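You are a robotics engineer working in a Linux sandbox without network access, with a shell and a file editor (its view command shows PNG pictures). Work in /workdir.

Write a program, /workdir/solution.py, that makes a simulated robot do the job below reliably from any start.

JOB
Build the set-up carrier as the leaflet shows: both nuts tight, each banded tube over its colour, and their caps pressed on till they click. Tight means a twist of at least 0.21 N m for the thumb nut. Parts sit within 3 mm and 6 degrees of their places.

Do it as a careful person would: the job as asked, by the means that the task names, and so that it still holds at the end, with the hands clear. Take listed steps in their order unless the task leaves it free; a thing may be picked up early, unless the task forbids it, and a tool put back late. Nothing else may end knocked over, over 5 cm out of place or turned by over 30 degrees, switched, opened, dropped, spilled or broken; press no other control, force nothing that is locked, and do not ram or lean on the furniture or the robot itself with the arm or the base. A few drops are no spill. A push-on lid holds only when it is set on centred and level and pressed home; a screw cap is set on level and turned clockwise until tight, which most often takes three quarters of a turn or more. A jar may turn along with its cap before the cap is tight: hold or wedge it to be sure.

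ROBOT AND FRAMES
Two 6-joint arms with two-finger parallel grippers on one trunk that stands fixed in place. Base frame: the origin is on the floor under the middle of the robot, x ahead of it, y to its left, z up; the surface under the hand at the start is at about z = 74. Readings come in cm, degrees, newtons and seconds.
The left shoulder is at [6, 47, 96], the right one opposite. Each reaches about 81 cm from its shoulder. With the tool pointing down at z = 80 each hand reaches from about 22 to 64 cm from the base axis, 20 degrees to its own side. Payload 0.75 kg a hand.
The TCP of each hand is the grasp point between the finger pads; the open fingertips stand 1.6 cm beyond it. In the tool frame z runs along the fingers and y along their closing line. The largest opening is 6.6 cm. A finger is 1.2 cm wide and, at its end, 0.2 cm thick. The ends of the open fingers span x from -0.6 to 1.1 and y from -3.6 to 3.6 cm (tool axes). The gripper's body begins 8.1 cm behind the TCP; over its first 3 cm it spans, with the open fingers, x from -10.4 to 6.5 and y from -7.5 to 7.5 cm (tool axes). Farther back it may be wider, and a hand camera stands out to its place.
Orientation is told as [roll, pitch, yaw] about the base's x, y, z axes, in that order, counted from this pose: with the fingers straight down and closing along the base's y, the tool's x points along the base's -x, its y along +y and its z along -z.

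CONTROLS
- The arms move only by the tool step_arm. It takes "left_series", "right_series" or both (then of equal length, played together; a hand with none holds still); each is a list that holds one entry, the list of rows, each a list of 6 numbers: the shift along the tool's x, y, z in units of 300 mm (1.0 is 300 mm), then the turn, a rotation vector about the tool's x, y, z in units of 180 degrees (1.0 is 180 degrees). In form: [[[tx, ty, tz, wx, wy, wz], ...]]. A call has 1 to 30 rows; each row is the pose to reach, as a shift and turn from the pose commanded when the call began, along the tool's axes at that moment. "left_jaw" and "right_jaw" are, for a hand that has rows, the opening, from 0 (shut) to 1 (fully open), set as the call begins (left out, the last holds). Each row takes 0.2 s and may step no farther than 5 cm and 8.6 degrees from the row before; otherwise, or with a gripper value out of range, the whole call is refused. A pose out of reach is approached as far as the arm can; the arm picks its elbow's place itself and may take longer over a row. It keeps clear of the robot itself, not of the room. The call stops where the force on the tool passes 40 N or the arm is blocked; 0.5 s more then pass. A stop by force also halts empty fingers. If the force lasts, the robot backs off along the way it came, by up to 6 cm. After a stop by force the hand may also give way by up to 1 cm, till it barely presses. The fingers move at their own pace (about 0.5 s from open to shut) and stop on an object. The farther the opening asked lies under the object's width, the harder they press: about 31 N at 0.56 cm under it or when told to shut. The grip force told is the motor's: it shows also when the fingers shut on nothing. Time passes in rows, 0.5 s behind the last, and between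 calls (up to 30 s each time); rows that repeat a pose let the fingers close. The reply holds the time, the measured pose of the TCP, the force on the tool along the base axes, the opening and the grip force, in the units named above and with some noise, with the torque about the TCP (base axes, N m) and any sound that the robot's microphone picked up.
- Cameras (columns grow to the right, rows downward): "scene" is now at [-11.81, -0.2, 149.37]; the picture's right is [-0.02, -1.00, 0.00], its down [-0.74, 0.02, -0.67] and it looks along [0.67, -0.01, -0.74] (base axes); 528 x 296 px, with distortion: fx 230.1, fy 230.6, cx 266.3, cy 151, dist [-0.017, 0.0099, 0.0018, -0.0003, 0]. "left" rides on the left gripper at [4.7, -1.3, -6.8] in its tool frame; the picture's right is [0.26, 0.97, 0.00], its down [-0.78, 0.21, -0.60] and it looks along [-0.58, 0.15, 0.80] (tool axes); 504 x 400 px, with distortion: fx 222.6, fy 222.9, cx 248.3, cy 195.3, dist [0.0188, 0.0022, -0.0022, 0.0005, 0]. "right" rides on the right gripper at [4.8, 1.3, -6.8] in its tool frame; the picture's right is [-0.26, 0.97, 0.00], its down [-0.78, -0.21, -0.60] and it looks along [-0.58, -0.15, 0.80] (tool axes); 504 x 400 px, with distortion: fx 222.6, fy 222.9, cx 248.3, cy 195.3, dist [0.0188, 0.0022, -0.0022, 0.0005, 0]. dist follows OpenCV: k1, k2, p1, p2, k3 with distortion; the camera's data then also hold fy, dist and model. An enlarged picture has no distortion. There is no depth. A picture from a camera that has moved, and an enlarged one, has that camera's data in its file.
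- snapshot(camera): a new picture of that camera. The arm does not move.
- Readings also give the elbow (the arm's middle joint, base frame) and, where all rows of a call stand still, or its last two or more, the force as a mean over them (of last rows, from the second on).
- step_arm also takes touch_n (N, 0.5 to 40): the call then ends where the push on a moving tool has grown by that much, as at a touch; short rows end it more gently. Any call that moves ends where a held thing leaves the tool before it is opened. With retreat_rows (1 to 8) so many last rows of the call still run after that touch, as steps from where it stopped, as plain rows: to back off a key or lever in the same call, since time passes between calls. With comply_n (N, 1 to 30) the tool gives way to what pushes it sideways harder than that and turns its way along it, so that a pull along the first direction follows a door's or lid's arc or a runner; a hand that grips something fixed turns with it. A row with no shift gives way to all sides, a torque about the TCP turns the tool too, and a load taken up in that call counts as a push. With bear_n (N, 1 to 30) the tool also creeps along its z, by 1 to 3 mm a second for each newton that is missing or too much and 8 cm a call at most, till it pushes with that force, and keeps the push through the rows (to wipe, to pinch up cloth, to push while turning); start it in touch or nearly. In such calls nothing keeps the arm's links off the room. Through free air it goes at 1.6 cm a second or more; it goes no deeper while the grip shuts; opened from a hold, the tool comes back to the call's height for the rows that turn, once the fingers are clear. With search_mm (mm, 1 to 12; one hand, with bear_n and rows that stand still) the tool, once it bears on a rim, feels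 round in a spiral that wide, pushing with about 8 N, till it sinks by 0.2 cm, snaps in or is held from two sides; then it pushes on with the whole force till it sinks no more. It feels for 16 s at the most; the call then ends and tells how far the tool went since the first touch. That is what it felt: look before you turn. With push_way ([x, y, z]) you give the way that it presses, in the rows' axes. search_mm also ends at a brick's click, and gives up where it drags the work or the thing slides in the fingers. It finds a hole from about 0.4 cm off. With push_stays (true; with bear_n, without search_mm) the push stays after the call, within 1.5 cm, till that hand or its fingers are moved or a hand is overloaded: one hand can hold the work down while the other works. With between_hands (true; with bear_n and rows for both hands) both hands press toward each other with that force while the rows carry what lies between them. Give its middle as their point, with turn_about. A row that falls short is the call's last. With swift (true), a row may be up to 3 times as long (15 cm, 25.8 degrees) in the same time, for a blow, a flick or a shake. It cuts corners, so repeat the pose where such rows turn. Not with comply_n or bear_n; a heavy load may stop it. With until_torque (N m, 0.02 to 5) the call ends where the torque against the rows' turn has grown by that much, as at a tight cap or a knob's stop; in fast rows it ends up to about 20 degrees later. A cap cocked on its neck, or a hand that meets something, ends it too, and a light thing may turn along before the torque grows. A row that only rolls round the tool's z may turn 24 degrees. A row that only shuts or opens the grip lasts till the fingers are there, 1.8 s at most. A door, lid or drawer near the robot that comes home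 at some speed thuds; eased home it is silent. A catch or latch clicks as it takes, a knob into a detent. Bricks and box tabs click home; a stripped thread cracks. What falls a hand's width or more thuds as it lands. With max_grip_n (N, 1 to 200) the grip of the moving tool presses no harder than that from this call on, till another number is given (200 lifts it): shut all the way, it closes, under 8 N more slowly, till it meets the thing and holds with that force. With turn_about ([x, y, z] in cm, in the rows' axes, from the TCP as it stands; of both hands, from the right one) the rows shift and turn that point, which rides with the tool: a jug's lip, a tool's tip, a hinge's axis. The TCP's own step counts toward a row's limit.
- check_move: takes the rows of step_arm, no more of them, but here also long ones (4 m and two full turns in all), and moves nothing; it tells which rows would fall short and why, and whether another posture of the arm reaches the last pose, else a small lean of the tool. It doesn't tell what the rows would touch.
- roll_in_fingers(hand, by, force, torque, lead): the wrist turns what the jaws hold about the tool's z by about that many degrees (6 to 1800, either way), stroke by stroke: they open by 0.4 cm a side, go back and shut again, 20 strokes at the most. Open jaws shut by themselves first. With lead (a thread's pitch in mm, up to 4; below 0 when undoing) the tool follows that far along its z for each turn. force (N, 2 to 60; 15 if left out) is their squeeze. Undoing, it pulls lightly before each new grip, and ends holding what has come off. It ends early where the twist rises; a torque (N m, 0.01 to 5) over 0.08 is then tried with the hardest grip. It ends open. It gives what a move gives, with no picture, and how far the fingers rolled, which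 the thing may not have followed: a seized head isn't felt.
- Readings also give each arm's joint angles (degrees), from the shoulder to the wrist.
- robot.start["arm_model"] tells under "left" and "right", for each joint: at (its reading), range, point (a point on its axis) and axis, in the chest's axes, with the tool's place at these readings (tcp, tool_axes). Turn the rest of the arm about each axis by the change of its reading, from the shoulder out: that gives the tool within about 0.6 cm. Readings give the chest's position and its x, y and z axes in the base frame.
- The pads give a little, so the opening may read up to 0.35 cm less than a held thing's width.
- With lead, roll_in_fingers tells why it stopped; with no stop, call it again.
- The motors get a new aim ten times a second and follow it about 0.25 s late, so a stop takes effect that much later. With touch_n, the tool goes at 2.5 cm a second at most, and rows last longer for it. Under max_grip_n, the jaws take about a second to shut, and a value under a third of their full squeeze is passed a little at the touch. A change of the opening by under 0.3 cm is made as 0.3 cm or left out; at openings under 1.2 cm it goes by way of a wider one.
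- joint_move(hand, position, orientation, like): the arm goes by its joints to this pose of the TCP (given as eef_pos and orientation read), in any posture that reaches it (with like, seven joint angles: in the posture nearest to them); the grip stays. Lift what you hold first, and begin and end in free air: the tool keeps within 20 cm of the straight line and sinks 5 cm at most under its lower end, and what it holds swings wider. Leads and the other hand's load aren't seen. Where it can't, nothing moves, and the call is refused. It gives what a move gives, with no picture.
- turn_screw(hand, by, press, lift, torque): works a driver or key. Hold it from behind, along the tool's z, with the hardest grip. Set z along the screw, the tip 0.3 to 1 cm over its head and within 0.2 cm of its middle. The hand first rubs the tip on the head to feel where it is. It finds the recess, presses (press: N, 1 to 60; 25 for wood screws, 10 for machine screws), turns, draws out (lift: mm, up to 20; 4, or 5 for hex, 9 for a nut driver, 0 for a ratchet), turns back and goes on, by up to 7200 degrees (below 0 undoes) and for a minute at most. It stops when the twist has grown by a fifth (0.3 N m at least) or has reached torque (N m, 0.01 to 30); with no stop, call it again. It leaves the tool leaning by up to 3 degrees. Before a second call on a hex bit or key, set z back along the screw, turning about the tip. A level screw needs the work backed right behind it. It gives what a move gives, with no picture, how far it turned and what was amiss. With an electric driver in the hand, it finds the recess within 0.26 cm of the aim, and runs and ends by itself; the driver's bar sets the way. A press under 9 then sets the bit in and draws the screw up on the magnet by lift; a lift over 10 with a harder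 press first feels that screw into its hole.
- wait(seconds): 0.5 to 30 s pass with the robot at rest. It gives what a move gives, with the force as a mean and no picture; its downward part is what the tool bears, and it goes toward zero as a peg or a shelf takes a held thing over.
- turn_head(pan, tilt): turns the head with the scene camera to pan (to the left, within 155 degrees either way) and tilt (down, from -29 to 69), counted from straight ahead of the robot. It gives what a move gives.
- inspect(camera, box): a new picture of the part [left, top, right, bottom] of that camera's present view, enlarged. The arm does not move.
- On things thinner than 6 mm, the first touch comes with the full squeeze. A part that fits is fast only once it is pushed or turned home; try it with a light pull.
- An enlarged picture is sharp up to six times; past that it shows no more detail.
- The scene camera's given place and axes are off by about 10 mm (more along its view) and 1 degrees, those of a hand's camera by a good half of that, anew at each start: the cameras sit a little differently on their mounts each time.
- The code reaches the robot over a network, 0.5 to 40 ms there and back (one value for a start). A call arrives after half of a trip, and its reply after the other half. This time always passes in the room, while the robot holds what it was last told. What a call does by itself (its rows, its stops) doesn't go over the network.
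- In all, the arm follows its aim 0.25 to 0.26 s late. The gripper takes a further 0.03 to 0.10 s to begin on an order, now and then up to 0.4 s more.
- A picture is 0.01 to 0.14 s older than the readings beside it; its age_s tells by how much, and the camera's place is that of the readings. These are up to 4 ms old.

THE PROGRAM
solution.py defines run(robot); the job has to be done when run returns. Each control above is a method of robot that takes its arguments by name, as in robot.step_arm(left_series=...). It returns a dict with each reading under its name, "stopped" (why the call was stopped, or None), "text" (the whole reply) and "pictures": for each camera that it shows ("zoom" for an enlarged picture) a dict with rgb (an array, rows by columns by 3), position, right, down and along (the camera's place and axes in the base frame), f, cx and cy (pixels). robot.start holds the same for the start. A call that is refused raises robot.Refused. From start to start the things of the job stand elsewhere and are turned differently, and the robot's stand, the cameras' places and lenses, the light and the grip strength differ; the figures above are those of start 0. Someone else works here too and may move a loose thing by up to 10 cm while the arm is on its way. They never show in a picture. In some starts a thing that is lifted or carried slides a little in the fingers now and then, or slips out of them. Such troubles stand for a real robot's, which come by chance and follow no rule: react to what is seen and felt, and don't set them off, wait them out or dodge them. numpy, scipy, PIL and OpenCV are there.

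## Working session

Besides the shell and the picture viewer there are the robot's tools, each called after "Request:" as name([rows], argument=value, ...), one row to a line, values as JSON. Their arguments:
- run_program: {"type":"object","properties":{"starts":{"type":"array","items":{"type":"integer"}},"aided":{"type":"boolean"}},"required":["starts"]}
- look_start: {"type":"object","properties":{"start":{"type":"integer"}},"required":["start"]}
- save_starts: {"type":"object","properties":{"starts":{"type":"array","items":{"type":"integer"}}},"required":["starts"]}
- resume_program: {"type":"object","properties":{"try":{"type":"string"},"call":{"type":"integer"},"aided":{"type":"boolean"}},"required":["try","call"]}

Start 0 reads:
t: 0.0
left_eef_pos: [26.94, 10.65, 107.33]
left_orientation: [1.0, 0.6, -0.2]
left_wrist_force: [-0.2, -0.2, 0.2]
left_wrist_torque: [0.0, 0.01, 0.0]
left_opening: 6.6
left_grasp_force: 0.1
left_joint angles: [60.1, 13.1, 0.0, 70.4, 0.1, 97.8, 59.8]
left_elbow: [12.3, 36.1, 123.89]
right_eef_pos: [35.02, -22.67, 101.31]
right_orientation: [-0.7, 0.9, 0.3]
right_wrist_force: [0.2, 0.1, -0.4]
right_wrist_torque: [0.02, -0.01, -0.01]
right_opening: 6.6
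right_grasp_force: 0.1
right_joint angles: [39.9, 5.0, 0.0, 92.8, 0.1, 83.3, 39.6]
right_elbow: [12.58, -41.5, 125.41]
chest position: [0.0, 0.0, 95.99]
chest axes: [[1.0, 0.0004, 0.0], [-0.0004, 1.0, 0.0], [0.0, 0.0, 1.0]]
head pan, tilt: [-1.3, 47.9]
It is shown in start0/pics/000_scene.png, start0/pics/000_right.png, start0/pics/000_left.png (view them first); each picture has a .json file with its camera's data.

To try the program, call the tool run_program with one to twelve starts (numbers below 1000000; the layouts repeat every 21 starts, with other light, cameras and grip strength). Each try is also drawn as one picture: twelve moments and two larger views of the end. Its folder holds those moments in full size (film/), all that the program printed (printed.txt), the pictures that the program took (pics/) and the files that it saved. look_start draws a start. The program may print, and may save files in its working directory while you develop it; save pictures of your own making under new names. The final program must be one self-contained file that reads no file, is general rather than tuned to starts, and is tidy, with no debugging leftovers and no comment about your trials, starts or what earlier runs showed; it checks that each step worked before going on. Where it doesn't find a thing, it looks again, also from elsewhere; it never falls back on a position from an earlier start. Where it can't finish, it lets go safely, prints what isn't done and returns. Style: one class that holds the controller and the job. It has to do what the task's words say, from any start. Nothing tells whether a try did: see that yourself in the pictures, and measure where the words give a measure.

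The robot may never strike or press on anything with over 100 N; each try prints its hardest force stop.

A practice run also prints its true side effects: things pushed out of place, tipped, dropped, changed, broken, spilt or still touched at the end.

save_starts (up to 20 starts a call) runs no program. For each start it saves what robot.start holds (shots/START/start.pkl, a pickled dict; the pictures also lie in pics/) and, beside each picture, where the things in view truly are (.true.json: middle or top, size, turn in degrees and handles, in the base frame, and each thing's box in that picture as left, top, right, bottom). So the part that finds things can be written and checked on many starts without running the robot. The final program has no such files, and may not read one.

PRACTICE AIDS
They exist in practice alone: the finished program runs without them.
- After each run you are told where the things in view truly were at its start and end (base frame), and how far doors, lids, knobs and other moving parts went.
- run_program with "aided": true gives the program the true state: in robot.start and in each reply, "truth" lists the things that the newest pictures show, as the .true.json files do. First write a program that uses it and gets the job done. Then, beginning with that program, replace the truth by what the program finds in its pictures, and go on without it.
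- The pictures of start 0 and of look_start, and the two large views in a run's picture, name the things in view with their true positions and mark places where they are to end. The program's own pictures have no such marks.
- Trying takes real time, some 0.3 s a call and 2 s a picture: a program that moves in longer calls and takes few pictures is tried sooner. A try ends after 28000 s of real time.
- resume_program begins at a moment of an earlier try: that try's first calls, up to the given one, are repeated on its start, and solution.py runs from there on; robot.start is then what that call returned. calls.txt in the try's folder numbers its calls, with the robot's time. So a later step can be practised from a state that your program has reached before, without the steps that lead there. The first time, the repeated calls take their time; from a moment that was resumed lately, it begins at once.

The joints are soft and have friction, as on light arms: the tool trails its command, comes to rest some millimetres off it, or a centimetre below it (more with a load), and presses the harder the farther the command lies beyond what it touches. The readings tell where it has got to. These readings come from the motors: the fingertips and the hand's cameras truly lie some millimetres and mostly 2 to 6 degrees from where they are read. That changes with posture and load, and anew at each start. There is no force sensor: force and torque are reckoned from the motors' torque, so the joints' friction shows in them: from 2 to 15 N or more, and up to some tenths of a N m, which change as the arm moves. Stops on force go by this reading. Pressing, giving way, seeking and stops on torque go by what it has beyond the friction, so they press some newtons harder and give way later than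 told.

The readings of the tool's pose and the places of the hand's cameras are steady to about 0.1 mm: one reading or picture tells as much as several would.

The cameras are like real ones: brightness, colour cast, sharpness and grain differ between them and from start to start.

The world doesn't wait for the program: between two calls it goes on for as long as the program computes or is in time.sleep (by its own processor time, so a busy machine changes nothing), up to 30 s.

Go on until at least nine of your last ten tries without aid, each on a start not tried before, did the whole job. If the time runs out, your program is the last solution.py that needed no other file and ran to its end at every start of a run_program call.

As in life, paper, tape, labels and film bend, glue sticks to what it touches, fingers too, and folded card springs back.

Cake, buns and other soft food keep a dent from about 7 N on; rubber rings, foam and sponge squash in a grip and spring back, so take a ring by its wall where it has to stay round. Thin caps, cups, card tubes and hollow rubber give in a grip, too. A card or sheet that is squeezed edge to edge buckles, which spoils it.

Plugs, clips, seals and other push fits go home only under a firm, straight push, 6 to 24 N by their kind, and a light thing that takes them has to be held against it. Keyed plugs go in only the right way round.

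```bash
cd /workdir; ls -laR . | head -50; cat start0/pics/*.json; nproc; free -g; python3 -V
```

```text
.:
total 16
drwxr-xr-x  4 agent agent 4096 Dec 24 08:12 .
drwxr-xr-x 22 root  root  4096 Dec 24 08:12 ..
drwxr-xr-x  2 agent agent 4096 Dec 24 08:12 pics
drwxr-xr-x  3 agent agent 4096 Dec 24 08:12 start0

./pics:
total 8
drwxr-xr-x 2 agent agent 4096 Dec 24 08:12 .
drwxr-xr-x 4 agent agent 4096 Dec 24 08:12 ..

./start0:
total 12
drwxr-xr-x 3 agent agent 4096 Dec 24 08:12 .
drwxr-xr-x 4 agent agent 4096 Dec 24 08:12 ..
drwxr-xr-x 2 agent agent 4096 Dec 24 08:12 pics

./start0/pics:
total 828
drwxr-xr-x 2 agent agent   4096 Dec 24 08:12 .
drwxr-xr-x 3 agent agent   4096 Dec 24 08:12 ..
-rw-r--r-- 1 agent agent    272 Jan  1  1970 000_left.json
-rw-r--r-- 1 agent agent 291767 Jan  1  1970 000_left.png
-rw-r--r-- 1 agent agent    275 Jan  1  1970 000_right.json
-rw-r--r-- 1 agent agent 297988 Jan  1  1970 000_right.png
-rw-r--r-- 1 agent agent    275 Jan  1  1970 000_scene.json
-rw-r--r-- 1 agent agent 232256 Jan  1  1970 000_scene.png
{"position": [22.28, 9.33, 114.3], "right": [-0.2535, 0.9671, 0.0199], "down": [0.7834, 0.1933, 0.5907], "along": [0.5675, 0.1653, -0.8067], "f": 222.6, "cx": 248.3, "cy": 195.3, "fy": 222.9, "dist": [0.0188, 0.0022, -0.0022, 0.0005, 0], "model": "radial", "age_s": 0.047}{"position": [30.38, -21.36, 108.22], "right": [0.249, 0.9684, -0.0164], "down": [0.7868, -0.1923, 0.5865], "along": [0.5648, -0.159, -0.8098], "f": 222.6, "cx": 248.3, "cy": 195.3, "fy": 222.9, "dist": [0.0188, 0.0022, -0.0022, 0.0005, 0], "model": "radial", "age_s": 0.033}{"position": [-11.81, -0.2, 149.37], "right": [-0.0216, -0.9998, 0.0], "down": [-0.7423, 0.0161, -0.6699], "along": [0.6697, -0.0145, -0.7425], "f": 230.1, "cx": 266.3, "cy": 151.0, "fy": 230.6, "dist":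 [-0.017, 0.0099, 0.0018, -0.0003, 0], "model": "radial", "age_s": 0.034}2
               total        used        free      shared  buff/cache   available
Mem:               3           0           3           0           0           3
Swap:              0           0           0
Python 3.13.15
```

View /workdir/start0/pics/000_scene.png

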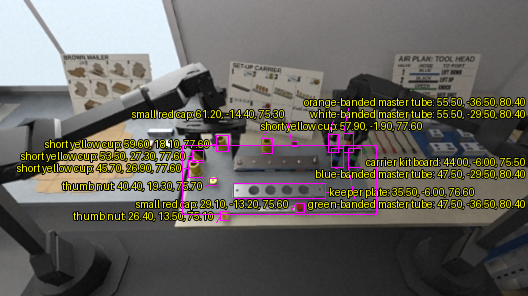

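View /workdir/start0/pics/000_right.png

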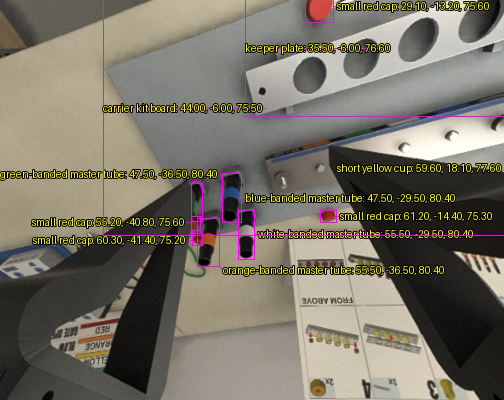

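View /workdir/start0/pics/000_left.png

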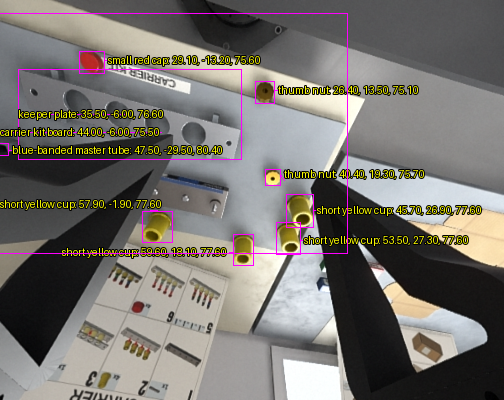

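Request:
save_starts(starts=[0,1,2,3,4,5,6,7,8,9,10,11])

```text
shots/0: start.pkl, pics/000_scene.true.json, pics/000_right.true.json, pics/000_left.true.json
shots/1: start.pkl, pics/000_scene.true.json, pics/000_right.true.json, pics/000_left.true.json
shots/2: start.pkl, pics/000_scene.true.json, pics/000_right.true.json, pics/000_left.true.json
shots/3: start.pkl, pics/000_scene.true.json, pics/000_right.true.json, pics/000_left.true.json
shots/4: start.pkl, pics/000_scene.true.json, pics/000_right.true.json, pics/000_left.true.json
shots/5: start.pkl, pics/000_scene.true.json, pics/000_right.true.json, pics/000_left.true.json
shots/6: start.pkl, pics/000_scene.true.json, pics/000_right.true.json, pics/000_left.true.json
shots/7: start.pkl, pics/000_scene.true.json, pics/000_right.true.json, pics/000_left.true.json
shots/8: start.pkl, pics/000_scene.true.json, pics/000_right.true.json, pics/000_left.true.json
shots/9: start.pkl, pics/000_scene.true.json, pics/000_right.true.json, pics/000_left.true.json
shots/10: start.pkl, pics/000_scene.true.json, pics/000_right.true.json, pics/000_left.true.json
shots/11: start.pkl, pics/000_scene.true.json, pics/000_right.true.json, pics/000_left.true.json
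```

Request:
look_start(start=1)

```text
t: 0.0
left_eef_pos: [35.14, 22.61, 106.49]
left_orientation: [0.8, 0.8, -0.2]
left_wrist_force: [0.4, 0.6, 0.5]
left_wrist_torque: [-0.01, -0.01, -0.03]
left_opening: 6.6
left_grasp_force: 0.1
left_joint angles: [40.0, 4.8, 0.0, 83.2, -0.1, 93.2, 39.7]
left_elbow: [12.4, 41.59, 125.38]
right_eef_pos: [34.8, -4.74, 99.56]
right_orientation: [-1.0, 0.9, 0.5]
right_wrist_force: [0.0, 0.1, 0.7]
right_wrist_torque: [0.0, -0.01, 0.01]
right_opening: 6.6
right_grasp_force: 0.2
right_joint angles: [55.7, 33.9, 0.0, 52.3, 0.2, 95.1, 55.2]
right_elbow: [18.2, -29.1, 117.59]
chest position: [0.0, -0.01, 96.0]
chest axes: [[1.0, 0.0004, 0.0], [-0.0004, 1.0, 0.0], [0.0, 0.0, 1.0]]
head pan, tilt: [-10.3, 63.1]
pictures: runs/002_start1/pics/000_scene.png, runs/002_start1/pics/000_right.png, runs/002_start1/pics/000_left.png
```

```bash
cd /workdir; ls -R shots/0; python3 -c "
import json,pickle
d=pickle.load(open('shots/0/start.pkl','rb'))
for k,v in d.items():
    if k=='pictures':
        for c,p in v.items(): print(c,{a:(b if a!='rgb' else b.shape) for a,b in p.items()})
    else: print(k,repr(v))
print(open('shots/0/pics/000_scene.true.json').read())
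"; pip list 2>/dev/null
```

```text
shots/0:
pics
start.pkl

shots/0/pics:
000_left.json
000_left.png
000_left.true.json
000_right.json
000_right.png
000_right.true.json
000_scene.json
000_scene.png
000_scene.true.json
stopped None
text 't: 0.0\nleft_eef_pos: [26.94, 10.65, 107.33]\nleft_orientation: [1.0, 0.6, -0.2]\nleft_wrist_force: [-0.2, -0.2, 0.2]\nleft_wrist_torque: [0.0, 0.01, 0.0]\nleft_opening: 6.6\nleft_grasp_force: 0.1\nleft_joint angles: [60.1, 13.1, 0.0, 70.4, 0.1, 97.8, 59.8]\nleft_elbow: [12.3, 36.1, 123.89]\nright_eef_pos: [35.02, -22.67, 101.31]\nright_orientation: [-0.7, 0.9, 0.3]\nright_wrist_force: [0.2, 0.1, -0.4]\nright_wrist_torque: [0.02, -0.01, -0.01]\nright_opening: 6.6\nright_grasp_force: 0.1\nright_joint angles: [39.9, 5.0, 0.0, 92.8, 0.1, 83.3, 39.6]\nright_elbow: [12.58, -41.5, 125.41]\nchest position: [0.0, 0.0, 95.99]\nchest axes: [[1.0, 0.0004, 0.0], [-0.0004, 1.0, 0.0], [0.0, 0.0, 1.0]]\nhead pan, tilt: [-1.3, 47.9]'
t 0.0
left_eef_pos [26.94, 10.65, 107.33]
left_orientation [1.0, 0.6, -0.2]
left_wrist_force [-0.2, -0.2, 0.2]
left_wrist_torque [0.0, 0.01, 0.0]
left_opening 6.6
left_grasp_force 0.1
left_joint angles [60.1, 13.1, 0.0, 70.4, 0.1, 97.8, 59.8]
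left_elbow [12.3, 36.1, 123.89]
right_eef_pos [35.02, -22.67, 101.31]
right_orientation [-0.7, 0.9, 0.3]
right_wrist_force [0.2, 0.1, -0.4]
right_wrist_torque [0.02, -0.01, -0.01]
right_opening 6.6
right_grasp_force 0.1
right_joint angles [39.9, 5.0, 0.0, 92.8, 0.1, 83.3, 39.6]
right_elbow [12.58, -41.5, 125.41]
chest position [0.0, 0.0, 95.99]
chest axes [[1.0, 0.0004, 0.0], [-0.0004, 1.0, 0.0], [0.0, 0.0, 1.0]]
head pan, tilt [-1.3, 47.9]
scene {'position': array([-11.81,  -0.2 , 149.37]), 'right': array([-0.0216, -0.9998,  0.    ]), 'down': array([-0.7423,  0.0161, -0.6699]), 'along': array([ 0.6697, -0.0145, -0.7425]), 'f': 230.1, 'cx': 266.3, 'cy': 151.0, 'fy': 230.6, 'dist': array([-0.017 ,  0.0099,  0.0018, -0.0003,  0.    ]), 'model': 'radial', 'age_s': 0.034, 'rgb': (296, 528, 3)}
right {'position': array([ 30.38, -21.36, 108.22]), 'right': array([ 0.249 ,  0.9684, -0.0164]), 'down': array([ 0.7868, -0.1923,  0.5865]), 'along': array([ 0.5648, -0.159 , -0.8098]), 'f': 222.6, 'cx': 248.3, 'cy': 195.3, 'fy': 222.9, 'dist': array([ 0.0188,  0.0022, -0.0022,  0.0005,  0.    ]), 'model': 'radial', 'age_s': 0.033, 'rgb': (400, 504, 3)}
left {'position': array([ 22.28,   9.33, 114.3 ]), 'right': array([-0.2535,  0.9671,  0.0199]), 'down': array([0.7834, 0.1933, 0.5907]), 'along': array([ 0.5675,  0.1653, -0.8067]), 'f': 222.6, 'cx': 248.3, 'cy': 195.3, 'fy': 222.9, 'dist': array([ 0.0188,  0.0022, -0.0022,  0.0005,  0.    ]), 'model': 'radial', 'age_s': 0.047, 'rgb': (400, 504, 3)}
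arm_model {'left': {'at': [60.05, 13.05, 0.0, 70.4, 0.08, 97.78, 59.79], 'range': [[-175.0, 175.0], [-104.0, 70.0], [0.0, 0.0], [2.0, 178.0], [-175.0, 175.0], [-105.0, 126.0], [-175.0, 175.0]], 'point': [[6.0, 47.0, -4.81], [6.0, 47.0, 0.0], [6.0, 47.0, 0.0], [12.28, 36.1, 27.88], [22.2, 18.89, 30.16], [27.16, 10.28, 31.3], [27.03, 10.46, 20.83]], 'axis': [[0.0, 0.0, -1.0], [0.8665, 0.4992, 0.0], [0.0, 0.0, 0.0], [0.8665, 0.4992, 0.0], [-0.4959, 0.8608, -0.1141], [0.8666, 0.4991, -0.0013], [0.0119, -0.0179, 0.9998]], 'slides': [False, False, False, False, False, False, False], 'tcp': [26.93, 10.64, 11.33], 'tool_axes': [[-0.9999, 0.0039, 0.0111], [0.0041, 0.9998, 0.0179], [-0.0111, 0.0179, -0.9998]]}, 'right': {'at': [39.93, 5.0, 0.0, 92.85, 0.08, 83.3, 39.56], 'range': [[-175.0, 175.0], [-104.0, 70.0], [0.0, 0.0], [2.0, 178.0], [-175.0, 175.0], [-105.0, 126.0], [-175.0, 175.0]], 'point': [[6.0, -47.0, -4.8], [6.0, -47.0, 0.0], [6.0, -47.0, 0.0], [12.55, -41.51, 29.37], [27.75, -28.8, 26.63], [35.34, -22.44, 25.27], [35.17, -22.56, 14.8]], 'axis': [[0.0, 0.0, 1.0], [-0.6419, 0.7668, 0.0], [0.0, 0.0, 0.0], [-0.6419, 0.7668, 0.0], [0.7596, 0.6358, -0.1366], [-0.6417, 0.7669, 0.0013], [-0.0163, -0.0119, -0.9998]], 'slides': [False, False, False, False, False, False, False], 'tcp': [35.03, -22.68, 5.3], 'tool_axes': [[-0.9999, -0.0054, 0.0156], [-0.0056, 0.9999, -0.0118], [-0.0155, -0.0119, -0.9998]]}}
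{"time_s": 0.0, "things": [{"name": "short yellow cup", "centre": [59.6, 18.1, 77.6], "size": [5.0, 5.0, 5.5], "yaw": 177.0, "tilt": 0, "foot_top_z": [74.9, 80.4], "box": [216, 135, 228, 151]}, {"name": "short yellow cup", "centre": [45.7, 26.9, 77.6], "size": [5.0, 5.0, 5.5], "yaw": -20.0, "tilt": 0, "foot_top_z": [74.9, 80.4], "box": [188, 160, 203, 177]}, {"name": "short yellow cup", "centre": [53.5, 27.3, 77.6], "size": [5.0, 5.0, 5.5], "yaw": 15.0, "tilt": 0, "foot_top_z": [74.9, 80.4], "box": [192, 150, 203, 162]}, {"name": "short yellow cup", "centre": [57.9, -1.9, 77.6], "size": [5.0, 5.0, 5.5], "yaw": -67.0, "tilt": 0, "foot_top_z": [74.9, 80.4], "box": [261, 138, 272, 153]}, {"name": "keeper plate", "centre": [35.5, -6.0, 76.6], "size": [34.0, 5.6, 0.6], "yaw": -90.0, "tilt": 0, "foot_top_z": [76.3, 76.9], "box": [233, 183, 325, 198]}, {"name": "blue-banded master tube", "centre": [47.5, -29.5, 80.4], "size": [2.5, 2.4, 11.0], "yaw": -90.0, "tilt": 0, "foot_top_z": [74.9, 85.9], "box": [331, 148, 343, 167]}, {"name": "white-banded master tube", "centre": [55.5, -29.5, 80.4], "size": [2.5, 2.4, 11.0], "yaw": -90.0, "tilt": 0, "foot_top_z": [74.9, 85.9], "box": [328, 134, 338, 152]}, {"name": "green-banded master tube", "centre": [47.5, -36.5, 80.4], "size": [2.5, 2.4, 11.0], "yaw": -90.0, "tilt": 0, "foot_top_z": [74.9, 85.9], "box": [348, 148, 361, 167]}, {"name": "orange-banded master tube", "centre": [55.5, -36.5, 80.4], "size": [2.5, 2.4, 11.0], "yaw": -90.0, "tilt": 0, "foot_top_z": [74.9, 85.9], "box": [343, 133, 353, 152]}, {"name": "thumb nut", "centre": [26.4, 13.5, 75.1], "size": [3.0, 3.0, 1.6], "yaw": -103.0, "tilt": 36, "foot_top_z": [73.3, 76.9], "box": [220, 211, 229, 220]}, {"name": "thumb nut", "centre": [40.4, 19.3, 75.7], "size": [3.0, 3.0, 1.6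], "yaw": -71.0, "tilt": 0, "foot_top_z": [74.9, 76.5], "box": [209, 178, 217, 185]}, {"name": "small red cap", "centre": [61.2, -14.4, 75.3], "size": [2.8, 2.8, 1.4], "yaw": 116.0, "tilt": 32, "foot_top_z": [73.7, 76.9], "box": [291, 141, 297, 146]}, {"name": "small red cap", "centre": [29.1, -13.2, 75.6], "size": [2.8, 2.8, 1.4], "yaw": -131.0, "tilt": 0, "foot_top_z": [74.9, 76.3], "box": [295, 203, 304, 212]}, {"name": "small red cap", "centre": [60.3, -41.4, 75.2], "size": [2.8, 2.8, 1.4], "yaw": -16.0, "tilt": 25, "foot_top_z": [73.7, 76.7]}, {"name": "small red cap", "centre": [55.2, -40.8, 75.6], "size": [2.8, 2.8, 1.4], "yaw": -5.0, "tilt": 0, "foot_top_z": [74.9, 76.3]}, {"name": "carrier kit board", "centre": [44.0, -6.0, 75.5], "size": [70.0, 33.0, 3.1], "yaw": -90.0, "tilt": 0, "foot_top_z": [74.0, 77.1], "box": [182, 145, 376, 214]}]}
```

View /workdir/runs/002_start1/pics/000_scene.png

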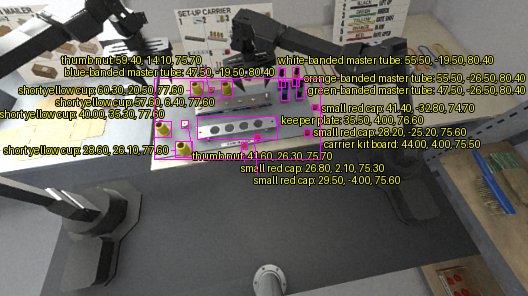

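Request:
save_starts(starts=[12,13,14,15,16,17,18,19,20,21,22,42])

```text
shots/12: start.pkl, pics/000_scene.true.json, pics/000_right.true.json, pics/000_left.true.json
shots/13: start.pkl, pics/000_scene.true.json, pics/000_right.true.json, pics/000_left.true.json
shots/14: start.pkl, pics/000_scene.true.json, pics/000_right.true.json, pics/000_left.true.json
shots/15: start.pkl, pics/000_scene.true.json, pics/000_right.true.json, pics/000_left.true.json
shots/16: start.pkl, pics/000_scene.true.json, pics/000_right.true.json, pics/000_left.true.json
shots/17: start.pkl, pics/000_scene.true.json, pics/000_right.true.json, pics/000_left.true.json
shots/18: start.pkl, pics/000_scene.true.json, pics/000_right.true.json, pics/000_left.true.json
shots/19: start.pkl, pics/000_scene.true.json, pics/000_right.true.json, pics/000_left.true.json
shots/20: start.pkl, pics/000_scene.true.json, pics/000_right.true.json, pics/000_left.true.json
shots/21: start.pkl, pics/000_scene.true.json, pics/000_right.true.json, pics/000_left.true.json
shots/22: start.pkl, pics/000_scene.true.json, pics/000_right.true.json, pics/000_left.true.json
shots/42: start.pkl, pics/000_scene.true.json, pics/000_right.true.json, pics/000_left.true.json
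```

```bash
cd /workdir; cat > lay.py <<'E'
import json,pickle,sys,glob
for s in list(range(23))+[42]:
    T={}
    for f in glob.glob(f'shots/{s}/pics/*.true.json'):
        for t in json.load(open(f))['things']:
            T[(t['name'],tuple(t['centre']))]=t
    d=pickle.load(open(f'shots/{s}/start.pkl','rb'))
    print('==',s,d['left_eef_pos'],d['right_eef_pos'],d['chest position'],d['head pan, tilt'])
    names=sorted(set(k[0] for k in T))
    for n in names:
        print('  ',n[:14],' '.join(f"{t['centre'][0]:.0f},{t['centre'][1]:.0f},{t['centre'][2]}"+(f"/t{t['tilt']}" if t['tilt'] else '')+(f"/y{t['yaw']}" if 'plate' in n or 'board' in n else '') for k,t in T.items() if k[0]==n),end=';')
    print()
E
python3 lay.py
```

```text
== 0 [26.94, 10.65, 107.33] [35.02, -22.67, 101.31] [0.0, 0.0, 95.99] [-1.3, 47.9]
   blue-banded ma 48,-30,80.4;   carrier kit bo 44,-6,75.5/y-90.0;   green-banded m 48,-36,80.4;   keeper plate 36,-6,76.6/y-90.0;   orange-banded  56,-36,80.4;   short yellow c 60,18,77.6 46,27,77.6 54,27,77.6 58,-2,77.6;   small red cap 61,-14,75.3/t32 29,-13,75.6 60,-41,75.2/t25 55,-41,75.6;   thumb nut 26,14,75.1/t36 40,19,75.7;   white-banded m 56,-30,80.4;
== 1 [35.14, 22.61, 106.49] [34.8, -4.74, 99.56] [0.0, -0.01, 96.0] [-10.3, 63.1]
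   blue-banded ma 48,-20,80.4;   carrier kit bo 44,4,75.5/y-90.0;   green-banded m 48,-26,80.4;   keeper plate 36,4,76.6/y-90.0;   orange-banded  56,-26,80.4;   short yellow c 40,35,77.6 60,20,77.6 58,6,77.6 29,26,77.6;   small red cap 27,2,75.3/t31 30,-4,75.6 41,-33,74.7 28,-25,75.6;   thumb nut 59,14,75.7 42,26,75.7;   white-banded m 56,-20,80.4;
== 2 [37.64, 18.11, 99.24] [38.37, -16.08, 96.2] [-0.01, 0.01, 96.01] [7.0, 49.4]
   blue-banded ma 52,-30,80.4;   carrier kit bo 49,-6,75.5/y-90.0;   green-banded m 52,-36,80.4;   keeper plate 40,-6,76.6/y-90.0;   orange-banded  60,-36,80.4;   short yellow c 55,19,77.6 64,28,77.6 63,7,77.6 52,27,77.6;   small red cap 33,-17,75.6 48,-37,75.6 32,-37,75.3/t28 48,-43,74.7;   thumb nut 34,13,75.7 32,25,75.2/t48;   white-banded m 60,-30,80.4;
== 3 [37.36, 18.69, 101.73] [37.5, -18.3, 100.25] [0.01, 0.0, 96.01] [3.3, 45.3]
   blue-banded ma 48,-24,80.4;   carrier kit bo 44,-1,75.5/y-90.0;   green-banded m 48,-32,80.4;   keeper plate 36,-1,76.6/y-90.0;   orange-banded  56,-32,80.4;   short yellow c 59,17,77.6 48,28,77.6 42,21,77.6 30,23,77.6;   small red cap 61,-6,75.4/t37 28,-31,75.6 56,-4,75.6 30,-10,75.6;   thumb nut 27,10,75.3/t50 29,15,75.7;   white-banded m 56,-24,80.4;
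== 4 [36.19, 20.79, 104.66] [34.86, -68.87, 102.38] [0.02, -0.01, 95.99] [-11.8, 57.6]
   black hose plu 61,-63,74.7/t90;   blue-banded ma 52,-24,80.4;   green-banded m 52,-32,80.4;   keeper plate 40,-1,76.6/y-90.0;   orange-banded  60,-32,80.4;   short yellow c 68,30,77.2/t13 60,30,77.6 64,-5,77.6 45,33,77.6;   small red cap 33,2,75.6 32,-37,75.2/t22 32,-6,75.3/t30 65,-14,75.6;   thumb nut 35,28,75.7 52,24,75.7;   white-banded m 60,-24,80.4;
== 5 [35.58, 21.85, 100.81] [28.01, -6.94, 108.5] [-0.0, 0.01, 96.0] [-16.4, 44.3]
   blue-banded ma 52,-24,80.4;   carrier kit bo 49,-1,75.5/y-90.0;   green-banded m 52,-32,80.4;   keeper plate 40,-1,76.6/y-90.0;   orange-banded  60,-32,80.4;   short yellow c 63,19,77.6 63,27,77.6 51,22,77.6 44,31,77.6;   small red cap 36,-37,75.2/t27 32,-11,75.4/t37 32,-22,75.3/t29 46,-21,75.6;   thumb nut 37,24,75.7 38,31,75.7;   white-banded m 60,-24,80.4;
== 6 [38.84, 27.27, 107.03] [34.85, -4.87, 100.64] [-0.01, 0.01, 96.01] [6.7, 42.5]
   blue-banded ma 58,-14,80.4;   carrier kit bo 54,9,75.5/y-90.0;   green-banded m 58,-22,80.4;   keeper plate 46,9,76.6/y-90.0;   orange-banded  66,-22,80.4;   short yellow c 38,22,77.6 38,39,77.6 72,39,77.3/t15 52,32,77.6;   small red cap 39,9,75.6 38,-12,75.6 47,-24,75.6 41,-23,75.6;   thumb nut 41,32,75.7 56,39,75.7;   white-banded m 66,-14,80.4;
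== 7 [31.16, 16.82, 104.2] [27.78, -7.88, 108.05] [-0.0, -0.02, 96.02] [-20.3, 60.7]
   blue-banded ma 48,-24,80.4;   carrier kit bo 44,-1,75.5/y-90.0;   green-banded m 48,-32,80.4;   keeper plate 36,-1,76.6/y-90.0;   orange-banded  56,-32,80.4;   short yellow c 26,24,77.4/t18 58,10,77.6 54,23,77.6 46,30,77.6;   small red cap 42,-13,75.6 47,-36,75.4/t37 56,-3,75.6 39,-34,75.6;   thumb nut 56,30,75.7 42,21,75.7;   white-banded m 56,-24,80.4;
== 8 [33.07, 12.32, 100.65] [35.09, -22.65, 99.55] [-0.0, -0.01, 96.01] [3.1, 48.0]
   blue-banded ma 48,-30,80.4;   carrier kit bo 44,-6,75.5/y-90.0;   green-banded m 48,-36,80.4;   keeper plate 36,-6,76.6/y-90.0;   orange-banded  56,-36,80.4;   set-up carrier 49,-6,77.4;   short yellow c 41,16,77.6 49,25,77.6 58,0,77.6 33,21,77.6;   small red cap 28,-20,75.6 40,-43,74.7 29,-4,75.6;   thumb nut 28,7,75.7 34,28,75.7;   white-banded m 56,-30,80.4;
== 9 [38.59, 15.83, 96.23] [37.13, -19.18, 102.29] [0.01, -0.0, 96.0] [-11.2, 52.8]
   blue-banded ma 48,-30,80.4;   carrier kit bo 44,-6,75.5/y-90.0;   green-banded m 48,-36,80.4;   keeper plate 36,-6,76.6/y-90.0;   orange-banded  56,-36,80.4;   set-up carrier 49,-6,77.4;   short yellow c 55,18,77.6 60,26,77.6 58,9,77.6 46,23,77.6;   small red cap 38,-30,75.6 29,-24,75.6 43,-40,75.6;   thumb nut 28,18,75.7 36,15,75.7;   white-banded m 56,-30,80.4;
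== 10 [34.55, 23.52, 102.14] [27.96, -6.97, 105.44] [0.01, 0.01, 95.98] [-14.1, 53.1]
   blue-banded ma 52,-20,80.4;   carrier kit bo 49,4,75.5/y-90.0;   green-banded m 52,-26,80.4;   keeper plate 40,4,76.6/y-90.0;   orange-banded  60,-26,80.4;   short yellow c 30,22,77.2/t12 60,35,77.6 47,36,77.6 64,17,77.6;   small red cap 61,4,75.6 32,-1,75.3/t31 42,-29,75.6 46,-18,75.6;   thumb nut 46,27,75.7 34,15,75.7;   white-banded m 60,-20,80.4;
== 11 [34.53, 7.34, 100.47] [39.54, -25.82, 102.74] [0.01, -0.01, 95.99] [1.4, 56.7]
   blue-banded ma 52,-30,80.4;   carrier kit bo 49,-6,75.5/y-90.0;   green-banded m 52,-36,80.4;   keeper plate 40,-6,76.6/y-90.0;   orange-banded  60,-36,80.4;   short yellow c 64,-8,77.6 65,13,77.6 49,27,77.6 31,17,77.3/t14;   small red cap 39,-31,75.6 38,-40,75.6 33,-21,75.6 34,-11,75.6;   thumb nut 46,15,75.7 57,25,75.7;   white-banded m 60,-30,80.4;
== 12 [33.35, 11.73, 101.45] [33.07, -71.09, 101.86] [-0.01, -0.0, 96.0] [12.7, 47.8]
   blue-banded ma 52,-24,80.4;   carrier kit bo 49,-1,75.5/y-90.0;   green-banded m 52,-32,80.4;   keeper plate 40,-1,76.6/y-90.0;   orange-banded  60,-32,80.4;   set-up carrier 54,-1,77.4;   short yellow c 63,18,77.6 64,28,77.6 51,22,77.6 34,30,77.6;   small red cap 33,-8,75.6 46,-35,75.6 47,-8,75.6;   thumb nut 32,19,75.0/t13 52,30,75.7;   white-banded m 60,-24,80.4;
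== 13 [39.35, 23.14, 98.28] [34.42, -7.35, 101.97] [0.01, 0.0, 96.01] [10.1, 51.1]
   blue-banded ma 52,-20,80.4;   carrier kit bo 49,4,75.5/y-90.0;   green-banded m 52,-26,80.4;   keeper plate 40,4,76.6/y-90.0;   orange-banded  60,-26,80.4;   short yellow c 40,35,77.6 63,4,77.6 31,28,77.3/t15 54,37,77.6;   small red cap 47,-8,75.6 33,-32,74.7 34,-20,75.6 33,-5,75.6;   thumb nut 32,37,75.3/t59 31,8,75.2/t42;   white-banded m 60,-20,80.4;
== 14 [32.9, 12.95, 101.45] [35.32, -22.27, 100.52] [-0.01, 0.02, 95.99] [-16.5, 52.3]
   blue-banded ma 48,-30,80.4;   carrier kit bo 44,-6,75.5/y-90.0;   green-banded m 48,-36,80.4;   keeper plate 36,-6,76.6/y-90.0;   orange-banded  56,-36,80.4;   short yellow c 59,-7,77.6 28,8,77.6 46,18,77.6 37,27,77.6;   small red cap 57,-26,75.6 29,-25,75.6 47,-42,75.3/t28 42,-39,75.6;   thumb nut 34,15,75.7 26,25,75.4/t90;   white-banded m 56,-30,80.4;
== 15 [27.71, 8.41, 105.62] [32.74, -13.14, 98.85] [-0.0, 0.01, 96.01] [-3.5, 43.9]
   blue-banded ma 48,-20,80.4;   carrier kit bo 44,4,75.5/y-90.0;   green-banded m 48,-26,80.4;   keeper plate 36,4,76.6/y-90.0;   orange-banded  56,-26,80.4;   short yellow c 58,8,77.6 58,36,77.6 43,38,77.6 39,28,77.6;   small red cap 27,13,75.3/t35 30,-25,75.6 50,-33,74.7 27,-18,75.2/t26;   thumb nut 42,-2,75.7 31,35,75.7;   white-banded m 56,-20,80.4;
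== 16 [32.05, 14.98, 100.65] [38.32, -16.32, 96.26] [-0.01, 0.01, 95.99] [10.5, 54.6]
   blue-banded ma 52,-30,80.4;   carrier kit bo 49,-6,75.5/y-90.0;   green-banded m 52,-36,80.4;   keeper plate 40,-6,76.6/y-90.0;   orange-banded  60,-36,80.4;   short yellow c 64,10,77.6 55,26,77.6 47,21,77.6 34,27,77.6;   small red cap 48,-37,75.6 66,-35,75.4/t38 31,-30,74.7 42,-37,75.6;   thumb nut 35,15,75.7 64,28,75.7;   white-banded m 60,-30,80.4;
== 17 [32.05, 15.07, 103.69] [32.6, -71.51, 98.87] [-0.01, -0.02, 96.0] [12.2, 45.0]
   blue-banded ma 52,-24,80.4;   carrier kit bo 49,-1,75.5/y-90.0;   green-banded m 52,-32,80.4;   keeper plate 40,-1,76.6/y-90.0;   orange-banded  60,-32,80.4;   short yellow c 62,20,77.6 33,30,77.6 31,21,77.3/t14 49,28,77.6;   small red cap 62,-6,75.6 59,-37,75.3/t31 35,-27,75.6 47,-37,75.3/t35;   thumb nut 34,15,75.7 31,0,75.1/t36;   white-banded m 60,-24,80.4;
== 18 [41.27, 26.96, 99.77] [34.3, -7.71, 96.17] [0.02, 0.01, 96.01] [4.5, 47.9]
   blue-banded ma 52,-20,80.4;   carrier kit bo 49,4,75.5/y-90.0;   green-banded m 52,-26,80.4;   keeper plate 40,4,76.6/y-90.0;   orange-banded  60,-26,80.4;   short yellow c 43,28,77.6 59,32,77.6 51,33,77.6 35,29,77.6;   small red cap 38,-32,75.3/t33 56,-32,75.3/t33 49,-31,75.6 45,-22,75.6;   thumb nut 66,29,75.0/t13 34,15,75.7;   white-banded m 60,-20,80.4;
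== 19 [26.36, 12.03, 109.03] [33.76, -10.2, 104.27] [-0.01, -0.01, 96.0] [13.8, 49.7]
   blue-banded ma 52,-24,80.4;   carrier kit bo 49,-1,75.5/y-90.0;   green-banded m 52,-32,80.4;   keeper plate 40,-1,76.6/y-90.0;   orange-banded  60,-32,80.4;   short yellow c 33,8,77.6 68,32,77.2/t13 63,3,77.6 39,22,77.6;   small red cap 34,-10,75.6 67,-27,74.7 31,-23,75.2/t23 38,-35,75.6;   thumb nut 31,28,75.1/t34 34,15,75.7;   white-banded m 60,-24,80.4;
== 20 [33.3, 70.86, 102.69] [36.63, -20.03, 100.81] [0.0, 0.01, 95.99] [-24.0, 46.8]
   blue-banded ma 52,-30,80.4;Traceback (most recent call last):
  File "/workdir/lay.py", line 11, in <module>
    print('  ',n[:14],' '.join(f"{t['centre'][0]:.0f},{t['centre'][1]:.0f},{t['centre'][2]}"+(f"/t{t['tilt']}" if t['tilt'] else '')+(f"/y{t['yaw']}" if 'plate' in n or 'board' in n else '') for k,t in T.items() if k[0]==n),end=';')
                      ~~~~~~~~^^^^^^^^^^^^^^^^^^^^^^^^^^^^^^^^^^^^^^^^^^^^^^^^^^^^^^^^^^^^^^^^^^^^^^^^^^^^^^^^^^^^^^^^^^^^^^^^^^^^^^^^^^^^^^^^^^^^^^^^^^^^^^^^^^^^^^^^^^^^^^^^^^^^^^^^^^^^^^^^^^^^^^^^^^^^^^^^^^^^^^^^^^^^^^^^^
  File "/workdir/lay.py", line 11, in <genexpr>
    print('  ',n[:14],' '.join(f"{t['centre'][0]:.0f},{t['centre'][1]:.0f},{t['centre'][2]}"+(f"/t{t['tilt']}" if t['tilt'] else '')+(f"/y{t['yaw']}" if 'plate' in n or 'board' in n else '') for k,t in T.items() if k[0]==n),end=';')
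                                                                                                                  ~^^^^^^^^
KeyError: 'tilt'
```

```bash
cd /workdir; cat > solution.py <<'E'
import numpy as np, pickle
from PIL import Image
def run(robot):
    def sv(r,n):
        print(n, r['text'][:1500], list(r.get('pictures',{}).keys()))
        for c,p in r.get('pictures',{}).items():
            Image.fromarray(p['rgb']).save(f'{n}_{c}.png')
            print({a:(b if a!='rgb' else b.shape) for a,b in p.items()})
    print(dir(robot))
    print(robot.start.get('truth'))
    r=robot.joint_move(hand='left',position=[30,50,100],orientation=[0,0,0]); sv(r,'a')
    r=robot.joint_move(hand='right',position=[30,-55,100],orientation=[0,0,0]); sv(r,'b')
    r=robot.turn_head(pan=0,tilt=45); sv(r,'c')
    r=robot.snapshot(camera='scene'); sv(r,'d')
    print(r.get('truth'))
    r=robot.inspect(camera='scene',box=[225,65,335,135]); sv(r,'e')
    r=robot.inspect(camera='scene',box=[228,70,288,110]); sv(r,'e1')
    r=robot.inspect(camera='scene',box=[275,70,335,110]); sv(r,'e2')
    r=robot.inspect(camera='scene',box=[228,100,335,160]); sv(r,'e3')
    r=robot.inspect(camera='scene',box=[180,130,390,240]); sv(r,'f')
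    r=robot.inspect(camera='scene',box=[230,150,335,210]); sv(r,'g')
    print(r.get('truth'))
E
```

```text
(no output)
```

Request:
run_program(starts=[0], aided=true)

```text
start 0: the program ran to its end; ended at 6 s after 10 calls; force stops 0; side effects: none; picture: runs/004_start0/film.png
truly, at the start (base frame, cm): short yellow cup middle [59.6, 18.1, 77.6], turned 177.0 degrees; short yellow cup middle [45.7, 26.9, 77.6], turned -20.0 degrees; short yellow cup middle [53.5, 27.3, 77.6], turned 15.0 degrees; short yellow cup middle [57.9, -1.9, 77.6], turned -67.0 degrees; keeper plate middle [35.5, -6.0, 76.6], turned -90.0 degrees; blue-banded master tube middle [47.5, -29.5, 80.4], turned -90.0 degrees; white-banded master tube middle [55.5, -29.5, 80.4], turned -90.0 degrees; green-banded master tube middle [47.5, -36.5, 80.4], turned -90.0 degrees; orange-banded master tube middle [55.5, -36.5, 80.4], turned -90.0 degrees; thumb nut middle [26.4, 13.5, 75.1], turned -103.0 degrees; thumb nut middle [40.4, 19.3, 75.7], turned -71.0 degrees; small red cap middle [61.2, -14.4, 75.3], turned 116.0 degrees; small red cap middle [29.1, -13.2, 75.6], turned -131.0 degrees; small red cap middle [60.3, -41.4, 75.2], turned -16.0 degrees; small red cap middle [55.2, -40.8, 75.6], turned -5.0 degrees; carrier kit board middle [44.0, -6.0, 75.5], turned -90.0 degrees
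truly, at the end (base frame, cm): short yellow cup middle [59.6, 18.1, 77.6], turned 177.0 degrees; short yellow cup middle [45.7, 26.9, 77.6], turned -20.0 degrees; short yellow cup middle [53.5, 27.3, 77.6], turned 15.0 degrees; short yellow cup middle [57.9, -1.9, 77.6], turned -67.0 degrees; keeper plate middle [35.5, -6.0, 76.6], turned -90.0 degrees; blue-banded master tube middle [47.5, -29.5, 80.4], turned -90.0 degrees; white-banded master tube middle [55.5, -29.5, 80.4], turned -90.0 degrees; green-banded master tube middle [47.5, -36.5, 80.4], turned -90.0 degrees; orange-banded master tube middle [55.5, -36.5, 80.4], turned -90.0 degrees; thumb nut middle [26.4, 13.5, 75.1], turned -103.0 degrees; thumb nut middle [40.4, 19.3, 75.7], turned -71.0 degrees; small red cap middle [61.2, -14.4, 75.3], turned 116.0 degrees; small red cap middle [29.1, -13.2, 75.6], turned -131.0 degrees; small red cap middle [60.3, -41.4, 75.2], turned -16.0 degrees; brown mailer right front ear middle [40.3, 64.0, 74.1], turned to -0.0 degrees (shut 90.0, open 0.0); brown mailer right inner wall middle [49.0, 56.1, 74.1], turned to 0.0 degrees (shut 90.0, open 0.0)
truly, parts that move: brown mailer right front ear turns from 90 (shut) to 0 (open) degrees: -0 at the start, -0 to -0 on the way, -0 at the end; brown mailer right inner wall turns from 90 (shut) to 0 (open) degrees: 0 at the start, 0 to 0 on the way, 0 at the end
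  0.e+00]), 'down': array([-7.064e-01, -5.000e-04, -7.078e-01]), 'along': array([ 7.078e-01,  5.000e-04, -7.064e-01]), 'f': 1137.9, 'cx': 183.4, 'cy': 4.8, 'age_s': 0.043, 'rgb': (296, 528, 3)}
[{'name': 'short yellow cup', 'centre': [59.6, 18.1, 77.6], 'size': [5.0, 5.0, 5.5], 'yaw': 177.0, 'tilt': 0, 'foot_top_z': [74.9, 80.4]}, {'name': 'short yellow cup', 'centre': [45.7, 26.9, 77.6], 'size': [5.0, 5.0, 5.5], 'yaw': -20.0, 'tilt': 0, 'foot_top_z': [74.9, 80.4]}, {'name': 'short yellow cup', 'centre': [53.5, 27.3, 77.6], 'size': [5.0, 5.0, 5.5], 'yaw': 15.0, 'tilt': 0, 'foot_top_z': [74.9, 80.4]}, {'name': 'short yellow cup', 'centre': [57.9, -1.9, 77.6], 'size': [5.0, 5.0, 5.5], 'yaw': -67.0, 'tilt': 0, 'foot_top_z': [74.9, 80.4]}, {'name': 'keeper plate', 'centre': [35.5, -6.0, 76.6], 'size': [34.0, 5.6, 0.6], 'yaw': -90.0, 'tilt': 0, 'foot_top_z': [76.3, 76.9]}, {'name': 'blue-banded master tube', 'centre': [47.5, -29.5, 80.4], 'size': [2.5, 2.4, 11.0], 'yaw': -90.0, 'tilt': 0, 'foot_top_z': [74.9, 85.9]}, {'name': 'white-banded master tube', 'centre': [55.5, -29.5, 80.4], 'size': [2.5, 2.4, 11.0], 'yaw': -90.0, 'tilt': 0, 'foot_top_z': [74.9, 85.9]}, {'name': 'green-banded master tube', 'centre': [47.5, -36.5, 80.4], 'size': [2.5, 2.4, 11.0], 'yaw': -90.0, 'tilt': 0, 'foot_top_z': [74.9, 85.9]}, {'name': 'orange-banded master tube', 'centre': [55.5, -36.5, 80.4], 'size': [2.5, 2.4, 11.0], 'yaw': -90.0, 'tilt': 0, 'foot_top_z': [74.9, 85.9]}, {'name': 'thumb nut', 'centre': [26.4, 13.5, 75.1], 'size': [3.0, 3.0, 1.6], 'yaw': -103.0, 'tilt': 36, 'foot_top_z': [73.3, 76.9]}, {'name': 'thumb nut', 'centre': [40.4, 19.3, 75.7], 'size': [3.0, 3.0, 1.6], 'yaw': -71.0, 'tilt': 0, 'foot_top_z': [74.9, 76.5]}, {'name': 'small red cap', 'centre': [61.2, -14.4, 75.3], 'size':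 [2.8, 2.8, 1.4], 'yaw': 116.0, 'tilt': 32, 'foot_top_z': [73.7, 76.9]}, {'name': 'small red cap', 'centre': [29.1, -13.2, 75.6], 'size': [2.8, 2.8, 1.4], 'yaw': -131.0, 'tilt': 0, 'foot_top_z': [74.9, 76.3]}, {'name': 'small red cap', 'centre': [60.3, -41.4, 75.2], 'size': [2.8, 2.8, 1.4], 'yaw': -16.0, 'tilt': 25, 'foot_top_z': [73.7, 76.7]}, {'name': 'small red cap', 'centre': [55.2, -40.8, 75.6], 'size': [2.8, 2.8, 1.4], 'yaw': -5.0, 'tilt': 0, 'foot_top_z': [74.9, 76.3]}, {'name': 'brown mailer right front ear', 'centre': [40.3, 64.0, 74.1], 'handles': [[40.7, 62.1, 74.1]], 'moves': 'turns', 'axis': [-1.0, 0.0, 0.0], 'pivot': [40.1, 66.5, 74.1], 'now': -0.0, 'shut_open': [90.0, 0.0]}]
```

```bash
cd /workdir; ls -R runs/004_start0; cut -c1-700 runs/004_start0/printed.txt | grep -v "^left_\|^right_\|^chest" | head -60; cat runs/004_start0/calls.txt
```

```text
runs/004_start0:
calls.txt
d_scene.png
e1_zoom.png
e2_zoom.png
e3_zoom.png
e_zoom.png
f_zoom.png
film
film.png
g_zoom.png
pics
printed.txt
solution.py

runs/004_start0/film:
00_0s.png
01_0s.png
02_0s.png
03_5s.png
04_5s.png
05_5s.png
06_5s.png
07_5s.png
08_5s.png
09_6s.png
10_6s.png
11_6s.png

runs/004_start0/pics:
000_left.json
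000_left.png
000_right.json
000_right.png
000_scene.json
000_scene.png
004_scene.json
004_scene.png
005_zoom.json
005_zoom.png
006_zoom.json
006_zoom.png
007_zoom.json
007_zoom.png
008_zoom.json
008_zoom.png
009_zoom.json
009_zoom.png
010_zoom.json
010_zoom.png
['Refused', '__class__', '__delattr__', '__dict__', '__dir__', '__doc__', '__eq__', '__firstlineno__', '__format__', '__ge__', '__getattr__', '__getattribute__', '__getstate__', '__gt__', '__hash__', '__init__', '__init_subclass__', '__le__', '__lt__', '__module__', '__ne__', '__new__', '__reduce__', '__reduce_ex__', '__repr__', '__setattr__', '__sizeof__', '__static_attributes__', '__str__', '__subclasshook__', '__weakref__', '_answer', '_n', 'start']
[{'name': 'short yellow cup', 'centre': [59.6, 18.1, 77.6], 'size': [5.0, 5.0, 5.5], 'yaw': 177.0, 'tilt': 0, 'foot_top_z': [74.9, 80.4]}, {'name': 'short yellow cup', 'centre': [45.7, 26.9, 77.6], 'size': [5.0, 5.0, 5.5], 'yaw': -20.0, 'tilt': 0, 'foot_top_z': [74.9, 80.4]}, {'name': 'short yellow cup', 'centre': [53.5, 27.3, 77.6], 'size': [5.0, 5.0, 5.5], 'yaw': 15.0, 'tilt': 0, 'foot_top_z': [74.9, 80.4]}, {'name': 'short yellow cup', 'centre': [57.9, -1.9, 77.6], 'size': [5.0, 5.0, 5.5], 'yaw': -67.0, 'tilt': 0, 'foot_top_z': [74.9, 80.4]}, {'name': 'keeper plate', 'centre': [35.5, -6.0, 76.6], 'size': [34.0, 5.6, 0.6], 'yaw': -90.0, 'tilt': 0, 'foot_top_z': [76.3, 76.9]}, {'name': 'blu
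a t: 2.0
head pan, tilt: [-1.3, 47.9] []
b t: 3.9
head pan, tilt: [-1.3, 47.9] []
c t: 4.9
head pan, tilt: [0.0, 44.9] []
d taken ['scene']
{'position': array([-11.5 ,   0.  , 149.85]), 'right': array([ 7.e-04, -1.e+00,  0.e+00]), 'down': array([-7.064e-01, -5.000e-04, -7.078e-01]), 'along': array([ 7.078e-01,  5.000e-04, -7.064e-01]), 'f': 230.1, 'cx': 266.3, 'cy': 151.0, 'fy': 230.6, 'dist': array([-0.017 ,  0.0099,  0.0018, -0.0003,  0.    ]), 'model': 'radial', 'age_s': 0.042, 'rgb': (296, 528, 3)}
[{'name': 'short yellow cup', 'centre': [59.6, 18.1, 77.6], 'size': [5.0, 5.0, 5.5], 'yaw': 177.0, 'tilt': 0, 'foot_top_z': [74.9, 80.4]}, {'name': 'short yellow cup', 'centre': [45.7, 26.9, 77.6], 'size': [5.0, 5.0, 5.5], 'yaw': -20.0, 'tilt': 0, 'foot_top_z': [74.9, 80.4]}, {'name': 'short yellow cup', 'centre': [53.5, 27.3, 77.6], 'size': [5.0, 5.0, 5.5], 'yaw': 15.0, 'tilt': 0, 'foot_top_z': [74.9, 80.4]}, {'name': 'short yellow cup', 'centre': [57.9, -1.9, 77.6], 'size': [5.0, 5.0, 5.5], 'yaw': -67.0, 'tilt': 0, 'foot_top_z': [74.9, 80.4]}, {'name': 'keeper plate', 'centre': [35.5, -6.0, 76.6], 'size': [34.0, 5.6, 0.6], 'yaw': -90.0, 'tilt': 0, 'foot_top_z': [76.3, 76.9]}, {'name': 'blu
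e 4.21 times; it has an f, cx and cy of its own ['zoom']
{'position': array([-11.5 ,   0.  , 149.85]), 'right': array([ 7.e-04, -1.e+00,  0.e+00]), 'down': array([-7.064e-01, -5.000e-04, -7.078e-01]), 'along': array([ 7.078e-01,  5.000e-04, -7.064e-01]), 'f': 968.7, 'cx': 205.9, 'cy': 363.2, 'age_s': 0.042, 'rgb': (296, 528, 3)}
e1 7.37 times; it has an f, cx and cy of its own ['zoom']
{'position': array([-11.5 ,   0.  , 149.85]), 'right': array([ 7.e-04, -1.e+00,  0.e+00]), 'down': array([-7.064e-01, -5.000e-04, -7.078e-01]), 'along': array([ 7.078e-01,  5.000e-04, -7.064e-01]), 'f': 1695.2, 'cx': 325.4, 'cy': 597.8, 'age_s': 0.031, 'rgb': (296, 528, 3)}
e2 7.34 times; it has an f, cx and cy of its own ['zoom']
{'position': array([-11.5 ,   0.  , 149.85]), 'right': array([ 7.e-04, -1.e+00,  0.e+00]), 'down': array([-7.064e-01, -5.000e-04, -7.078e-01]), 'along': array([ 7.078e-01,  5.000e-04, -7.064e-01]), 'f': 1688.2, 'cx': -21.3, 'cy': 596.6, 'age_s': 0.031, 'rgb': (296, 528, 3)}
e3 4.92 times; it has an f, cx and cy of its own ['zoom']
{'position': array([-11.5 ,   0.  , 149.85]), 'right': array([ 7.e-04, -1.e+00,  0.e+00]), 'down': array([-7.064e-01, -5.000e-04, -7.078e-01]), 'along': array([ 7.078e-01,  5.000e-04, -7.064e-01]), 'f': 1132.0, 'cx': 188.7, 'cy': 251.6, 'age_s': 0.054, 'rgb': (296, 528, 3)}
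f 2.50 times; it has an f, cx and cy of its own ['zoom']
{'position': array([-11.5 ,   0.  , 149.85]), 'right': array([ 7.e-04, -1.e+00,  0.e+00]), 'down': array([-7.064e-01, -5.000e-04, -7.078e-01]), 'along': array([ 7.078e-01,  5.000e-04, -7.064e-01]), 'f': 576.3, 'cx': 216.5, 'cy': 63.0, 'age_s': 0.043, 'rgb': (296, 528, 3)}
g 4.95 times; it has an f, cx and cy of its own ['zoom']
{'position': array([-11.5 ,   0.  , 149.85]), 'right': array([ 7.e-04, -1.e+00,  0.e+00]), 'down': array([-7.064e-01, -5.000e-04, -7.078e-01]), 'along': array([ 7.078e-01,  5.000e-04, -7.064e-01]), 'f': 1137.9, 'cx': 183.4, 'cy': 4.8, 'age_s': 0.043, 'rgb': (296, 528, 3)}
[{'name': 'short yellow cup', 'centre': [59.6, 18.1, 77.6], 'size': [5.0, 5.0, 5.5], 'yaw': 177.0, 'tilt': 0, 'foot_top_z': [74.9, 80.4]}, {'name': 'short yellow cup', 'centre': [45.7, 26.9, 77.6], 'size': [5.0, 5.0, 5.5], 'yaw': -20.0, 'tilt': 0, 'foot_top_z': [74.9, 80.4]}, {'name': 'short yellow cup', 'centre': [53.5, 27.3, 77.6], 'size': [5.0, 5.0, 5.5], 'yaw': 15.0, 'tilt': 0, 'foot_top_z': [74.9, 80.4]}, {'name': 'short yellow cup', 'centre': [57.9, -1.9, 77.6], 'size': [5.0, 5.0, 5.5], 'yaw': -67.0, 'tilt': 0, 'foot_top_z': [74.9, 80.4]}, {'name': 'keeper plate', 'centre': [35.5, -6.0, 76.6], 'size': [34.0, 5.6, 0.6], 'yaw': -90.0, 'tilt': 0, 'foot_top_z': [76.3, 76.9]}, {'name': 'blu
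1 2.0 s joint_move
2 3.9 s joint_move
3 4.9 s turn_head
4 4.9 s snapshot
5 5.0 s inspect
6 5.1 s inspect
7 5.2 s inspect
8 5.3 s inspect
9 5.4 s inspect
10 5.5 s inspect
```

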